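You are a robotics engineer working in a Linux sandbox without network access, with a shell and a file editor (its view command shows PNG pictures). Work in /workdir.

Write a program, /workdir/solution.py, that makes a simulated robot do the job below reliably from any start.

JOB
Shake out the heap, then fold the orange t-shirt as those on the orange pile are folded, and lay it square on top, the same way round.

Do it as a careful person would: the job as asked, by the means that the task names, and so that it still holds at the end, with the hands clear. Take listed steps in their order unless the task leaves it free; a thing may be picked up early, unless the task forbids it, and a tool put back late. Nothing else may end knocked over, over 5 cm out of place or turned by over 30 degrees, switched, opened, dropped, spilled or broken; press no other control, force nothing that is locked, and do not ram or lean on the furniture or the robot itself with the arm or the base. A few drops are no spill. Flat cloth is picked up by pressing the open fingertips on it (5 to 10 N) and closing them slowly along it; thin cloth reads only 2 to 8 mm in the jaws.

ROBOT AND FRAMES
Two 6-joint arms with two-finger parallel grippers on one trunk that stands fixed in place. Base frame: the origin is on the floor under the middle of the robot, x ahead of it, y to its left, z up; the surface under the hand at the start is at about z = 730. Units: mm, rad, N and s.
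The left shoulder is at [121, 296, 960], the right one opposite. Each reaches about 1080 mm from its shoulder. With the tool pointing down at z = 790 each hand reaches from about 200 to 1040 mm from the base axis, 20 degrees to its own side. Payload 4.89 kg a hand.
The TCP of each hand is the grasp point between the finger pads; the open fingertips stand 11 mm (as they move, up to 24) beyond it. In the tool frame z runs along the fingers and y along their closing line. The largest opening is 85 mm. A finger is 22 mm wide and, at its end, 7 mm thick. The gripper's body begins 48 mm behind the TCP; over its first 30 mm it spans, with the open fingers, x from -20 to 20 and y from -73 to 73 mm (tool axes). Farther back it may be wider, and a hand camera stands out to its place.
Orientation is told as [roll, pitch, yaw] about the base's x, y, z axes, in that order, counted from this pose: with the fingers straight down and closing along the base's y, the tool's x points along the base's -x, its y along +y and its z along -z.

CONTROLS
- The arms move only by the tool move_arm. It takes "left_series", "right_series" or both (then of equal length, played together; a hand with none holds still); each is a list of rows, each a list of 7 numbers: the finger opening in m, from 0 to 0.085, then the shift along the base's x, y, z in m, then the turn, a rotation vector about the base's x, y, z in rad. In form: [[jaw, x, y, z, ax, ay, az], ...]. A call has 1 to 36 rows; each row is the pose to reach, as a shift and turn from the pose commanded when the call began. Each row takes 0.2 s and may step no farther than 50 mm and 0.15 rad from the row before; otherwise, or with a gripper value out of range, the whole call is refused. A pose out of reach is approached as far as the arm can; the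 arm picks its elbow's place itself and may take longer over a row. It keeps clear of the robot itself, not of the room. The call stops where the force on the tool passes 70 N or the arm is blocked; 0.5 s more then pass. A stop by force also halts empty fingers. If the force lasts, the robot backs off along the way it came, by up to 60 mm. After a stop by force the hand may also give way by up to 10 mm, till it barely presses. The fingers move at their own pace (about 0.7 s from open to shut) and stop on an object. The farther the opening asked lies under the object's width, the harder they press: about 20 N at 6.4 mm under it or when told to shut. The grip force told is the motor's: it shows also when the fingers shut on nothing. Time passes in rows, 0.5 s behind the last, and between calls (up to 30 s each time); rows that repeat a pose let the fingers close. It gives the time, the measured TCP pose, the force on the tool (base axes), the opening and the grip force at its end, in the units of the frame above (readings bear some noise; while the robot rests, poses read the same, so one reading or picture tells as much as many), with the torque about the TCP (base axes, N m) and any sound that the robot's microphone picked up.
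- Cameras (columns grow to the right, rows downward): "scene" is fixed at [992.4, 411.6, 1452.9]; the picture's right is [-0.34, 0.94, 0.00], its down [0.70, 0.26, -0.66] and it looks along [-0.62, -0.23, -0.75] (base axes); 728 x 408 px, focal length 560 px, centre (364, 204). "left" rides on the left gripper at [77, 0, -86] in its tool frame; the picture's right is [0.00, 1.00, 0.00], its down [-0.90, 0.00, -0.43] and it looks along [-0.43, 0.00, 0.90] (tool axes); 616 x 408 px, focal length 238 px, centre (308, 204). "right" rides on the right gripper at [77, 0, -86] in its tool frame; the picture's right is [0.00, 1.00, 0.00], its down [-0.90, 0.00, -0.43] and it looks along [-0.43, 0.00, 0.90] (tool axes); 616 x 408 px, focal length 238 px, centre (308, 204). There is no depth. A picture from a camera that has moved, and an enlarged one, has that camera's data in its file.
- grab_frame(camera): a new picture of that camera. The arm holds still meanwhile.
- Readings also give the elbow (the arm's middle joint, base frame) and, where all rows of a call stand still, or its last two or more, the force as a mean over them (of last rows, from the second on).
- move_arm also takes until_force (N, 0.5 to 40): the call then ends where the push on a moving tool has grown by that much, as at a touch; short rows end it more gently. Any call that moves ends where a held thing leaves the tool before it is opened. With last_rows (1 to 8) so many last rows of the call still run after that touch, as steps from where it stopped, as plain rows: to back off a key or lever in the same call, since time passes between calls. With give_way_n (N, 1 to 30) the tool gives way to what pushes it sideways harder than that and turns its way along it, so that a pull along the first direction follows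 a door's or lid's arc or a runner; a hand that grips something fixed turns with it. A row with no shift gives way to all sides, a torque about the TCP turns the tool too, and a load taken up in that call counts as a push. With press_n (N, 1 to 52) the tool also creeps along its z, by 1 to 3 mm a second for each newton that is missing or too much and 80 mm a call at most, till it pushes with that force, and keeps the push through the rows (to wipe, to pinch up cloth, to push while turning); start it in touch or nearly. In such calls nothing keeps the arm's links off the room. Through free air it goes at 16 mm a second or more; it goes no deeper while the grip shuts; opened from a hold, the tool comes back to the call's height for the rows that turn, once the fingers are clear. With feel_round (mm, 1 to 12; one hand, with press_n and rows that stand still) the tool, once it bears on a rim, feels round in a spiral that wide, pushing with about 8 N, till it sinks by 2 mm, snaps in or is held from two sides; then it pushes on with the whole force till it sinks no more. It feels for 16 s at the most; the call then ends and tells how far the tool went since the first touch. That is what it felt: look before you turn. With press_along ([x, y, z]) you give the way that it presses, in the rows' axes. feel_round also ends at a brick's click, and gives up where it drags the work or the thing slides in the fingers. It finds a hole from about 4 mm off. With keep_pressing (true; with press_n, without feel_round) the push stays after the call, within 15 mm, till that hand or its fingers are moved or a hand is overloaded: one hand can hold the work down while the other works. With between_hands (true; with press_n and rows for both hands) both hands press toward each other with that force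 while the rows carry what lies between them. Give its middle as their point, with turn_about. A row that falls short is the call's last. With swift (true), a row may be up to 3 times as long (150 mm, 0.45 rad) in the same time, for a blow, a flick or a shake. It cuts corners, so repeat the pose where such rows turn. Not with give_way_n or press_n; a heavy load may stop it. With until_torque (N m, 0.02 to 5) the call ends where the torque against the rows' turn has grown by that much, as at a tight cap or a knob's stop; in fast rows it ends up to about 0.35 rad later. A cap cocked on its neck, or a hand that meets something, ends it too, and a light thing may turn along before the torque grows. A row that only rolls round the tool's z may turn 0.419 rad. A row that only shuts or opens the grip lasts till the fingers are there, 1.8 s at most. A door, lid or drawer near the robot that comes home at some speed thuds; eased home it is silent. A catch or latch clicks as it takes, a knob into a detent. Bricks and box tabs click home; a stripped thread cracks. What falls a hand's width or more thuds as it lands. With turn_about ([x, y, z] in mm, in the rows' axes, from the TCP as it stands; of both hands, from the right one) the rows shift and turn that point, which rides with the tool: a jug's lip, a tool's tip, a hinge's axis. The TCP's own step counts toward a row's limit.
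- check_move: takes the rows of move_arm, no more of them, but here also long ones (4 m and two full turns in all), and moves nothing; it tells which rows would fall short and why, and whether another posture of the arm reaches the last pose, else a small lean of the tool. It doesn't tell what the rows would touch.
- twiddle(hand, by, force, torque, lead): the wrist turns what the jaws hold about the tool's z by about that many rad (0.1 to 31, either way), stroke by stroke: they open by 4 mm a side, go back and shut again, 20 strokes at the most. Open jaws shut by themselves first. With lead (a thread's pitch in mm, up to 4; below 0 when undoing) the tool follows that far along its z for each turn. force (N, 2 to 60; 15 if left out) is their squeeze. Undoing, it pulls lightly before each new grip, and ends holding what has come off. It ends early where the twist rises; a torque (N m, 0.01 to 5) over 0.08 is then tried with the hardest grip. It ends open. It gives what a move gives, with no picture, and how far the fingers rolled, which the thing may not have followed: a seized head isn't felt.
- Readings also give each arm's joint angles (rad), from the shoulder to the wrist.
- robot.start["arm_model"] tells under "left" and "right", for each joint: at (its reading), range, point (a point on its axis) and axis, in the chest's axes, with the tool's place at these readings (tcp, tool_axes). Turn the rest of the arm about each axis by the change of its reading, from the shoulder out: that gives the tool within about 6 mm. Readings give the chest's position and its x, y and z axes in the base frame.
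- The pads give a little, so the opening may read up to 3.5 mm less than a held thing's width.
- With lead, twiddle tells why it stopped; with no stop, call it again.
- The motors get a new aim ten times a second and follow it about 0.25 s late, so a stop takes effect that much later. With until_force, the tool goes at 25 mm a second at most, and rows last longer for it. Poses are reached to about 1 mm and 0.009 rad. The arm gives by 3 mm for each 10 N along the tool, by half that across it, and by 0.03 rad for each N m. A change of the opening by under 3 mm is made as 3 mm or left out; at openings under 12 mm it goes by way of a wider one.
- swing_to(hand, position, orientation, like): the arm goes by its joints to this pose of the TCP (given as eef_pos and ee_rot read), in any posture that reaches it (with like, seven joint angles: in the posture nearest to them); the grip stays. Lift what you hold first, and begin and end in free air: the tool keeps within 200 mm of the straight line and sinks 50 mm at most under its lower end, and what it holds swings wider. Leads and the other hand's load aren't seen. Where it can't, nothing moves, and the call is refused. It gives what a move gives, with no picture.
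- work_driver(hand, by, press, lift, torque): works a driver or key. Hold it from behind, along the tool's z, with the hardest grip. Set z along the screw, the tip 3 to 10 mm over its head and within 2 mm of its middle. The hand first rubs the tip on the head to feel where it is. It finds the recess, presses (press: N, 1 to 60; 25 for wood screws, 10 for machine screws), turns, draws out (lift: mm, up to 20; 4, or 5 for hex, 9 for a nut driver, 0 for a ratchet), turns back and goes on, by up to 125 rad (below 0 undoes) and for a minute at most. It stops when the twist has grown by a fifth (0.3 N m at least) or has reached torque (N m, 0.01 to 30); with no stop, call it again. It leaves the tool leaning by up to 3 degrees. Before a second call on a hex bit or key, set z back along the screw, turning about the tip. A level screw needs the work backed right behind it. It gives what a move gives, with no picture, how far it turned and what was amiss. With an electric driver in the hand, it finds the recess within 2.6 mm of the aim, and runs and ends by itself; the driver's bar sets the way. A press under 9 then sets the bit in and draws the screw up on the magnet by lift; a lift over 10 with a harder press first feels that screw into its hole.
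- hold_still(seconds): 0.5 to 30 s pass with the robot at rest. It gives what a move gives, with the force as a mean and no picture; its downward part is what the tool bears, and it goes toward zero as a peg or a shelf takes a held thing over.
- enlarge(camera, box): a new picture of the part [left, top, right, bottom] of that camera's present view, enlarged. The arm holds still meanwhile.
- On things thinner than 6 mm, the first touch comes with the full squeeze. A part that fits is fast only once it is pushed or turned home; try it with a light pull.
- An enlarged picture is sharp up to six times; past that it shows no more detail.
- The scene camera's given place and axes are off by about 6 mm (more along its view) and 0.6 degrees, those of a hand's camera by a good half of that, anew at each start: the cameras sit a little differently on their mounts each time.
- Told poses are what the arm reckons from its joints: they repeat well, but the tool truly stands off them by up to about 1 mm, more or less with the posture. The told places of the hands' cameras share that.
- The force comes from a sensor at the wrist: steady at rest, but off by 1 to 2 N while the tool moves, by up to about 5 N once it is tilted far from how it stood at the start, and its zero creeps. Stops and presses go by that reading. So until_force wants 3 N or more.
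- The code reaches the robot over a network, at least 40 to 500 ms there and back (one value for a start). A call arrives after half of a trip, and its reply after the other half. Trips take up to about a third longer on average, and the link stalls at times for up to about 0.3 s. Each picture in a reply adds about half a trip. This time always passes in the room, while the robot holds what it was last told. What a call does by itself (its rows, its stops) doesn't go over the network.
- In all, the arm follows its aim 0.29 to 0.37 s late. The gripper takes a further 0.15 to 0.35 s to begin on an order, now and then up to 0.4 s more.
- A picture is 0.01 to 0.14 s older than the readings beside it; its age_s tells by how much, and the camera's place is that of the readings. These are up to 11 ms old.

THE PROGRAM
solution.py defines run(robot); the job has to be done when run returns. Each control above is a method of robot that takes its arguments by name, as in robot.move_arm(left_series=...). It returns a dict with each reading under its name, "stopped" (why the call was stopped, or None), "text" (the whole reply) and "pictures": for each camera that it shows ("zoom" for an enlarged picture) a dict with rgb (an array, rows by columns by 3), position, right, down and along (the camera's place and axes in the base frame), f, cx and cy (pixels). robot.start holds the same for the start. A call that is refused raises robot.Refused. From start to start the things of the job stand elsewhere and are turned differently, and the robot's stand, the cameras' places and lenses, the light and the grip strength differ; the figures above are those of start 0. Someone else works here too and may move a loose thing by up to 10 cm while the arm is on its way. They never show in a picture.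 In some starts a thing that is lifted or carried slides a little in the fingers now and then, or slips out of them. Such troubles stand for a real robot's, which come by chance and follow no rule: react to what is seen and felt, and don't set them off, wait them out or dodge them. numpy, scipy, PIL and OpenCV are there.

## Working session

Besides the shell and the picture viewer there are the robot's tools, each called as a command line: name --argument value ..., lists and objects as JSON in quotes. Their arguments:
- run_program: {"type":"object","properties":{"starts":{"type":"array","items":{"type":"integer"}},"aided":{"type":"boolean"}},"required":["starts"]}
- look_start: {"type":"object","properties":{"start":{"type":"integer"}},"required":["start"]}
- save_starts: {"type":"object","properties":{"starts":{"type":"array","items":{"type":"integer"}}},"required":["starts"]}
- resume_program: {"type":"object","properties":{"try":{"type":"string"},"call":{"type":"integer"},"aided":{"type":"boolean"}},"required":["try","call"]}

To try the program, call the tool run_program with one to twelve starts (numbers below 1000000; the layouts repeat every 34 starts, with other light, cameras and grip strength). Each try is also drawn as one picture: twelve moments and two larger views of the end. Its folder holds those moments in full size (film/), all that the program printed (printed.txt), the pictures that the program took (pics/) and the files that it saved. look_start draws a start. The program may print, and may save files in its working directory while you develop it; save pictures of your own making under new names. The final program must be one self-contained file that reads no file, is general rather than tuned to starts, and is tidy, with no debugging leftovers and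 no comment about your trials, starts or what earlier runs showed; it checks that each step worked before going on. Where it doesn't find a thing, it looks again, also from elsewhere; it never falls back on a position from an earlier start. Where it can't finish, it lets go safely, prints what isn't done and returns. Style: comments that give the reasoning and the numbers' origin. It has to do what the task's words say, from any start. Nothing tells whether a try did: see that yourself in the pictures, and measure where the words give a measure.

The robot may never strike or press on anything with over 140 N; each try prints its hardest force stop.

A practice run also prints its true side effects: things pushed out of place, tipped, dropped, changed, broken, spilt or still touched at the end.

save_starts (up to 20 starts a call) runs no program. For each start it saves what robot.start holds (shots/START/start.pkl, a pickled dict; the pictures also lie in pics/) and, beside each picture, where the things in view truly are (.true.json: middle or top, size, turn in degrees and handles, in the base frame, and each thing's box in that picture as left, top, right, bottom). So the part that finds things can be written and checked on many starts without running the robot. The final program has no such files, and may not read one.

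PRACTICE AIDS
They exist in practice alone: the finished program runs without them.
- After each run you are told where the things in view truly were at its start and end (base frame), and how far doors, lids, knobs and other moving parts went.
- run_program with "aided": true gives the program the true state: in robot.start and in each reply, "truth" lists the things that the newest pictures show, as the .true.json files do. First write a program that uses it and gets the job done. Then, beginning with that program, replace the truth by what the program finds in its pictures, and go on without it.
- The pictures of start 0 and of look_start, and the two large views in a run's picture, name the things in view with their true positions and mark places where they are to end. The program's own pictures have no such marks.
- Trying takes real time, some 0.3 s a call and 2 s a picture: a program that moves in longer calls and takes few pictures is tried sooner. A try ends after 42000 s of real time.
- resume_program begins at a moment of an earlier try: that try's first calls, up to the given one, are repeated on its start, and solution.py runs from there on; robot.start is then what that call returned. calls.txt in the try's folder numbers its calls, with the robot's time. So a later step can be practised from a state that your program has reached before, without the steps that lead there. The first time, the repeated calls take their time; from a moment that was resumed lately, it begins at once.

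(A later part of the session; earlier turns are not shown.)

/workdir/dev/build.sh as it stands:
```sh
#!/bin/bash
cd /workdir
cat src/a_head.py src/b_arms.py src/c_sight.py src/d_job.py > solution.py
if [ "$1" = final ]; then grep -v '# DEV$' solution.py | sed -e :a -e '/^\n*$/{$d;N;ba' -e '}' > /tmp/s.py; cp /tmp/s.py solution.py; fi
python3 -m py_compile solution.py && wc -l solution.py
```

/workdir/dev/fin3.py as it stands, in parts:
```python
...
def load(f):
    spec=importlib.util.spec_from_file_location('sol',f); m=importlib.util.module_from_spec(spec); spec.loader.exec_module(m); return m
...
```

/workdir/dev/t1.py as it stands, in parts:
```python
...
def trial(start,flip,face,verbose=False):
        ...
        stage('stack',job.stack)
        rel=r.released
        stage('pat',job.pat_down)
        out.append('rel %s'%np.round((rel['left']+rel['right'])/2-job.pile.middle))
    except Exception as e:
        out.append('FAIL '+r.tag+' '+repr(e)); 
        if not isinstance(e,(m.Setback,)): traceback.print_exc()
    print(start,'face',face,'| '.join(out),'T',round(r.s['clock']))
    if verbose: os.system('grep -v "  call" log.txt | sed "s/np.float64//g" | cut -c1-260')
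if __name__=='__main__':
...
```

```bash
cd /workdir; bash dev/build.sh; timeout 500 python3 dev/t1.py q 3 2>&1 | cut -c1-400
```

```text
1176 solution.py
3 face True survey l0.4 e99 r2.0| look l0.4 e99 r1.9| one l0.2 e99 r2.9| two l0.5 e99 r1.6| hemfind l0.0 e99 r0.0| hem l0.5 e99 r1.0| top l0.5 e99 r1.4| flat l0.5 e99 r1.4| crease l0.4 e84 r2.6| side l0.4 e99 r2.4| half l0.7 e99 r1.1| stack l0.7 e99 r2.0| pat l0.3 e99 r1.8| rel [-80.  -0.] T 157
3 face False survey l0.4 e99 r2.0| look l0.4 e99 r1.9| one l0.2 e99 r2.9| two l0.5 e99 r1.6| hemfind l0.0 e99 r0.0| hem l1.0 e99 r1.3| onetop l0.3 e99 r2.9| flat l0.4 e99 r2.0| crease l0.7 e52 r1.3| side l0.5 e99 r2.2| half l0.7 e99 r1.1| stack l0.7 e99 r2.0| pat l0.3 e99 r1.8| rel [-80.   0.] T 152
```

run_program --starts '[274,275,277,279,281,282,285,287,288,290,293,296]' --aided true

```text
start 274: the program ran to its end; ended at 373 s after 134 calls; force stops 0; side effects: none; picture: runs/026_start274/film.png
truly, at the start (base frame, mm): orange t-shirt middle [650.0, 402.0, 764.0], its own corners (two of the hem, then the upper outer ends) [[720.0, 410.0, 732.0], [663.0, 399.0, 731.0], [616.0, 499.0, 731.0], [702.0, 326.0, 731.0]], the middle of its top edge [560.0, 425.0, 732.0], 20% lying open; round brush middle [475.0, 715.0, 781.0], turned -79.0 degrees; folded orange t-shirt middle [586.0, 78.0, 761.0], turned -85.0 degrees; folded orange t-shirt middle [598.0, 86.0, 740.0], turned -88.0 degrees; rod oil bottle middle [466.0, 764.0, 786.0], turned -79.0 degrees; sheet cleaner bottle middle [456.0, 817.0, 789.0], turned -79.0 degrees; caddy middle [461.0, 792.0, 746.0], turned -79.0 degrees; glue stick middle [447.0, 868.0, 778.0], turned -79.0 degrees
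truly, at the end (base frame, mm): orange t-shirt middle [510.0, 385.0, 735.0], its own corners (two of the hem, then the upper outer ends) [[732.0, 227.0, 740.0], [734.0, 534.0, 742.0], [426.0, 530.0, 731.0], [432.0, 244.0, 731.0]], the middle of its top edge [307.0, 390.0, 732.0], 91% lying open
Starting over: FORCED stack
RECOVERED from stack False
Done: the shirt lies folded on the pile.

start 275: the program ran to its end; ended at 228 s after 79 calls; force stops 0; side effects: none; picture: runs/026_start275/film.png
truly, at the start (base frame, mm): orange t-shirt middle [660.0, 418.0, 764.0], its own corners (two of the hem, then the upper outer ends) [[590.0, 410.0, 732.0], [647.0, 421.0, 731.0], [694.0, 321.0, 731.0], [608.0, 494.0, 731.0]], the middle of its top edge [750.0, 395.0, 732.0], 20% lying open; folded orange t-shirt middle [589.0, 0.0, 761.0], turned -89.0 degrees; folded orange t-shirt middle [599.0, 4.0, 740.0], turned -92.0 degrees; round brush middle [467.0, 785.0, 781.0], turned -102.0 degrees; rod oil bottle middle [477.0, 834.0, 786.0], turned -102.0 degrees
truly, at the end (base frame, mm): orange t-shirt middle [570.0, 309.0, 736.0], its own corners (two of the hem, then the upper outer ends) [[366.0, 468.0, 744.0], [348.0, 188.0, 745.0], [687.0, 107.0, 736.0], [700.0, 456.0, 767.0]], the middle of its top edge [759.0, 299.0, 732.0], 88% lying open
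RECOVERED from roll False
Done: the shirt lies folded on the pile.

start 277: the program ran to its end; ended at 197 s after 71 calls; force stops 0; side effects: none; picture: runs/026_start277/film.png
truly, at the start (base frame, mm): orange t-shirt middle [658.0, 426.0, 763.0], its own corners (two of the hem, then the upper outer ends) [[663.0, 470.0, 731.0], [669.0, 415.0, 732.0], [664.0, 310.0, 731.0], [595.0, 453.0, 733.0]], the middle of its top edge [661.0, 393.0, 782.0], 18% lying open; folded orange t-shirt middle [583.0, 24.0, 761.0], turned -105.0 degrees; folded orange t-shirt middle [592.0, 24.0, 740.0], turned -108.0 degrees; round brush middle [494.0, 692.0, 781.0], turned -97.0 degrees; rod oil bottle middle [500.0, 741.0, 786.0], turned -97.0 degrees; sheet cleaner bottle middle [506.0, 795.0, 789.0], turned -97.0 degrees; caddy middle [503.0, 769.0, 746.0], turned -97.0 degrees
truly, at the end (base frame, mm): orange t-shirt middle [508.0, 355.0, 735.0], its own corners (two of the hem, then the upper outer ends) [[728.0, 199.0, 740.0], [729.0, 511.0, 732.0], [418.0, 521.0, 736.0], [420.0, 199.0, 731.0]], the middle of its top edge [310.0, 359.0, 732.0], 92% lying open
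While shaking out: stopped in row 3 (left hand): the held thing left the tool; the commanded pose is now the measured one
RECOVERED from roll False
Done: the shirt lies folded on the pile.

start 279: the program ran to its end; ended at 289 s after 96 calls; force stops 0; side effects: none; picture: runs/026_start279/film.png
truly, at the start (base frame, mm): orange t-shirt middle [650.0, 302.0, 764.0], its own corners (two of the hem, then the upper outer ends) [[720.0, 310.0, 732.0], [663.0, 299.0, 731.0], [616.0, 399.0, 731.0], [702.0, 226.0, 731.0]], the middle of its top edge [560.0, 325.0, 732.0], 20% lying open; round brush middle [452.0, 652.0, 781.0], turned -78.0 degrees; folded orange t-shirt middle [605.0, -8.0, 761.0], turned -88.0 degrees; rod oil bottle middle [442.0, 700.0, 786.0], turned -78.0 degrees; folded orange t-shirt middle [615.0, -3.0, 740.0], turned -91.0 degrees; sheet cleaner bottle middle [430.0, 753.0, 789.0], turned -78.0 degrees; caddy middle [436.0, 728.0, 746.0], turned -78.0 degrees; glue stick middle [419.0, 804.0, 778.0], turned -78.0 degrees
truly, at the end (base frame, mm): orange t-shirt middle [588.0, 308.0, 735.0], its own corners (two of the hem, then the upper outer ends) [[378.0, 465.0, 750.0], [359.0, 162.0, 740.0], [674.0, 131.0, 755.0], [722.0, 449.0, 749.0]], the middle of its top edge [778.0, 303.0, 733.0], 88% lying open
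RECOVERED from roll False
Done: the shirt lies folded on the pile.

start 281: the program ran to its end; ended at 273 s after 104 calls; force stops 0; side effects: none; picture: runs/026_start281/film.png
truly, at the start (base frame, mm): orange t-shirt middle [660.0, 418.0, 764.0], its own corners (two of the hem, then the upper outer ends) [[590.0, 410.0, 732.0], [647.0, 421.0, 731.0], [694.0, 321.0, 731.0], [608.0, 494.0, 731.0]], the middle of its top edge [750.0, 395.0, 732.0], 20% lying open; folded orange t-shirt middle [579.0, -14.0, 761.0], turned -81.0 degrees; folded orange t-shirt middle [590.0, -2.0, 740.0], turned -84.0 degrees; round brush middle [403.0, 780.0, 781.0], turned -98.0 degrees; rod oil bottle middle [410.0, 829.0, 786.0], turned -98.0 degrees; sheet cleaner bottle middle [418.0, 883.0, 789.0], turned -98.0 degrees
truly, at the end (base frame, mm): orange t-shirt middle [585.0, 315.0, 734.0], its own corners (two of the hem, then the upper outer ends) [[367.0, 467.0, 737.0], [369.0, 172.0, 744.0], [715.0, 144.0, 747.0], [699.0, 550.0, 741.0]], the middle of its top edge [778.0, 310.0, 733.0], 95% lying open
RECOVERED from roll False
Done: the shirt lies folded on the pile.

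start 282: the program ran to its end; ended at 220 s after 90 calls; force stops 0; side effects: none; picture: runs/026_start282/film.png
truly, at the start (base frame, mm): orange t-shirt middle [652.0, 444.0, 763.0], its own corners (two of the hem, then the upper outer ends) [[647.0, 400.0, 731.0], [641.0, 455.0, 732.0], [646.0, 560.0, 731.0], [715.0, 417.0, 733.0]], the middle of its top edge [649.0, 477.0, 782.0], 18% lying open; folded orange t-shirt middle [583.0, 38.0, 761.0], turned -94.0 degrees; folded orange t-shirt middle [593.0, 37.0, 740.0], turned -96.0 degrees; round brush middle [372.0, 762.0, 781.0], turned -103.0 degrees; rod oil bottle middle [384.0, 811.0, 786.0], turned -103.0 degrees; sheet cleaner bottle middle [396.0, 863.0, 789.0], turned -103.0 degrees; caddy middle [390.0, 838.0, 746.0], turned -103.0 degrees
truly, at the end (base frame, mm): orange t-shirt middle [573.0, 370.0, 735.0], its own corners (two of the hem, then the upper outer ends) [[346.0, 517.0, 747.0], [360.0, 224.0, 744.0], [701.0, 196.0, 732.0], [700.0, 548.0, 749.0]], the middle of its top edge [767.0, 365.0, 732.0], 92% lying open
RECOVERED from roll False
Done: the shirt lies folded on the pile.

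start 285: the program ran to its end; ended at 219 s after 85 calls; force stops 0; side effects: none; picture: runs/026_start285/film.png
truly, at the start (base frame, mm): orange t-shirt middle [652.0, 394.0, 763.0], its own corners (two of the hem, then the upper outer ends) [[647.0, 350.0, 731.0], [641.0, 405.0, 732.0], [646.0, 510.0, 731.0], [715.0, 367.0, 733.0]], the middle of its top edge [649.0, 427.0, 782.0], 18% lying open; folded orange t-shirt middle [581.0, 57.0, 761.0], turned -100.0 degrees; folded orange t-shirt middle [591.0, 54.0, 740.0], turned -102.0 degrees; round brush middle [514.0, 725.0, 781.0], turned -88.0 degrees; rod oil bottle middle [512.0, 775.0, 786.0], turned -88.0 degrees
truly, at the end (base frame, mm): orange t-shirt middle [570.0, 407.0, 735.0], its own corners (two of the hem, then the upper outer ends) [[341.0, 540.0, 754.0], [366.0, 250.0, 746.0], [702.0, 216.0, 753.0], [687.0, 563.0, 748.0]], the middle of its top edge [764.0, 427.0, 732.0], 88% lying open
RECOVERED from roll False
Done: the shirt lies folded on the pile.

start 287: the program ran to its end; ended at 232 s after 90 calls; force stops 0; side effects: none; picture: runs/026_start287/film.png
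truly, at the start (base frame, mm): orange t-shirt middle [658.0, 426.0, 763.0], its own corners (two of the hem, then the upper outer ends) [[663.0, 470.0, 731.0], [669.0, 415.0, 732.0], [664.0, 310.0, 731.0], [595.0, 453.0, 733.0]], the middle of its top edge [661.0, 393.0, 782.0], 18% lying open; folded orange t-shirt middle [578.0, 49.0, 761.0], turned -84.0 degrees; folded orange t-shirt middle [590.0, 58.0, 740.0], turned -86.0 degrees; round brush middle [526.0, 819.0, 781.0], turned -80.0 degrees; rod oil bottle middle [517.0, 868.0, 786.0], turned -80.0 degrees
truly, at the end (base frame, mm): orange t-shirt middle [457.0, 378.0, 734.0], its own corners (two of the hem, then the upper outer ends) [[660.0, 209.0, 737.0], [686.0, 517.0, 732.0], [372.0, 601.0, 731.0], [341.0, 143.0, 737.0]], the middle of its top edge [272.0, 391.0, 732.0], 92% lying open
RECOVERED from roll False
Done: the shirt lies folded on the pile.

start 288: the program ran to its end; ended at 353 s after 119 calls; force stops 0; side effects: none; picture: runs/026_start288/film.png
truly, at the start (base frame, mm): orange t-shirt middle [658.0, 426.0, 763.0], its own corners (two of the hem, then the upper outer ends) [[663.0, 470.0, 731.0], [669.0, 415.0, 732.0], [664.0, 310.0, 731.0], [595.0, 453.0, 733.0]], the middle of its top edge [661.0, 393.0, 782.0], 18% lying open; round brush middle [460.0, 696.0, 781.0], turned -110.0 degrees; folded orange t-shirt middle [592.0, 1.0, 761.0], turned -82.0 degrees; folded orange t-shirt middle [603.0, 11.0, 740.0], turned -84.0 degrees; rod oil bottle middle [477.0, 743.0, 786.0], turned -110.0 degrees; sheet cleaner bottle middle [495.0, 794.0, 789.0], turned -110.0 degrees; caddy middle [486.0, 769.0, 746.0], turned -110.0 degrees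; glue stick middle [513.0, 843.0, 778.0], turned -110.0 degrees
truly, at the end (base frame, mm): orange t-shirt middle [512.0, 309.0, 736.0], its own corners (two of the hem, then the upper outer ends) [[731.0, 160.0, 732.0], [735.0, 455.0, 741.0], [415.0, 489.0, 731.0], [442.0, 165.0, 731.0]], the middle of its top edge [312.0, 311.0, 732.0], 91% lying open
truly, parts that move: window handle turns from 0 (shut) to 90 (open) degrees: 0 at the start, 0 to 0 on the way, 0 at the end
Starting over: FORCED stack
RECOVERED from stack False
Done: the shirt lies folded on the pile.

start 290: the program ran to its end; ended at 971 s after 328 calls; force stops 0; side effects: none; picture: runs/026_start290/film.png
truly, at the start (base frame, mm): orange t-shirt middle [658.0, 426.0, 763.0], its own corners (two of the hem, then the upper outer ends) [[663.0, 470.0, 731.0], [669.0, 415.0, 732.0], [664.0, 310.0, 731.0], [595.0, 453.0, 733.0]], the middle of its top edge [661.0, 393.0, 782.0], 18% lying open; folded orange t-shirt middle [596.0, 71.0, 761.0], turned -86.0 degrees; folded orange t-shirt middle [608.0, 77.0, 740.0], turned -89.0 degrees; round brush middle [430.0, 740.0, 781.0], turned -76.0 degrees; rod oil bottle middle [418.0, 789.0, 786.0], turned -76.0 degrees; caddy middle [412.0, 816.0, 746.0], turned -76.0 degrees; sheet cleaner bottle middle [405.0, 841.0, 789.0], turned -76.0 degrees
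truly, at the end (base frame, mm): orange t-shirt middle [568.0, 70.0, 784.0], its own corners (two of the hem, then the upper outer ends) [[646.0, 143.0, 777.0], [593.0, -8.0, 776.0], [605.0, 103.0, 776.0], [633.0, 47.0, 781.0]], the middle of its top edge [699.0, 63.0, 760.0], 30% lying open; folded orange t-shirt middle [576.0, 82.0, 761.0], turned -100.0 degrees; folded orange t-shirt middle [594.0, 34.0, 740.0], turned -94.0 degrees
Starting over: the shirt does not lie square on the pile
Starting over: the shirt does not lie square on the pile
Starting over: the shirt does not lie square on the pile
Not done: the shirt is not folded neatly on the pile, because no print shows on the pile

start 293: the program ran to its end; ended at 1239 s after 458 calls; force stops 0; side effects: none; picture: runs/026_start293/film.png
truly, at the start (base frame, mm): orange t-shirt middle [658.0, 426.0, 763.0], its own corners (two of the hem, then the upper outer ends) [[663.0, 470.0, 731.0], [669.0, 415.0, 732.0], [664.0, 310.0, 731.0], [595.0, 453.0, 733.0]], the middle of its top edge [661.0, 393.0, 782.0], 18% lying open; folded orange t-shirt middle [567.0, 33.0, 761.0], turned -94.0 degrees; folded orange t-shirt middle [577.0, 32.0, 740.0], turned -96.0 degrees; round brush middle [516.0, 774.0, 781.0], turned -77.0 degrees; rod oil bottle middle [505.0, 823.0, 786.0], turned -77.0 degrees; sheet cleaner bottle middle [493.0, 875.0, 789.0], turned -77.0 degrees
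truly, at the end (base frame, mm): orange t-shirt middle [562.0, 350.0, 743.0], its own corners (two of the hem, then the upper outer ends) [[612.0, 426.0, 732.0], [514.0, 251.0, 731.0], [436.0, 244.0, 731.0], [712.0, 560.0, 731.0]], the middle of its top edge [510.0, 423.0, 732.0], 41% lying open; round brush middle [516.0, 774.0, 781.0], turned -77.0 degrees; rod oil bottle middle [505.0, 823.0, 786.0], turned -77.0 degrees; tray middle [690.0, 890.0, 745.0], turned -90.0 degrees; towel middle [720.0, 895.0, 753.0], its own corners [[709.0, 906.0, 735.0], [659.0, 794.0, 739.0], [746.0, 815.0, 735.0], [771.0, 1014.0, 735.0]], 27% lying open; caddy middle [499.0, 850.0, 746.0], turned -77.0 degrees; sheet cleaner bottle middle [493.0, 875.0, 789.0], turned -77.0 degrees
Starting over: the fingers shut on nothing
While shaking out: the shirt slipped out of the fingers
While shaking out: the fingers shut on nothing
Starting over: the fingers shut on nothing
While shaking out: the fingers shut on nothing
While shaking out: the fingers shut on nothing
While shaking out: the fingers shut on nothing
Starting over: the first fold is not straight
Not done: the shirt is not folded neatly on the pile, because the shirt slipped out of the fingers

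start 296: the program ran to its end; ended at 316 s after 119 calls; force stops 0; side effects: none; picture: runs/026_start296/film.png
truly, at the start (base frame, mm): orange t-shirt middle [708.0, 426.0, 763.0], its own corners (two of the hem, then the upper outer ends) [[713.0, 470.0, 731.0], [719.0, 415.0, 732.0], [714.0, 310.0, 731.0], [645.0, 453.0, 733.0]], the middle of its top edge [711.0, 393.0, 782.0], 18% lying open; folded orange t-shirt middle [612.0, -3.0, 761.0], turned -95.0 degrees; folded orange t-shirt middle [622.0, -4.0, 740.0], turned -97.0 degrees; round brush middle [497.0, 767.0, 781.0], turned -64.0 degrees; rod oil bottle middle [475.0, 812.0, 786.0], turned -64.0 degrees; sheet cleaner bottle middle [451.0, 860.0, 789.0], turned -64.0 degrees; caddy middle [463.0, 837.0, 746.0], turned -64.0 degrees
truly, at the end (base frame, mm): orange t-shirt middle [509.0, 303.0, 735.0], its own corners (two of the hem, then the upper outer ends) [[727.0, 156.0, 735.0], [720.0, 454.0, 733.0], [439.0, 455.0, 731.0], [404.0, 146.0, 731.0]], the middle of its top edge [310.0, 300.0, 732.0], 91% lying open
Starting over: FORCED stack
RECOVERED from stack False
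Done: the shirt lies folded on the pile.
```

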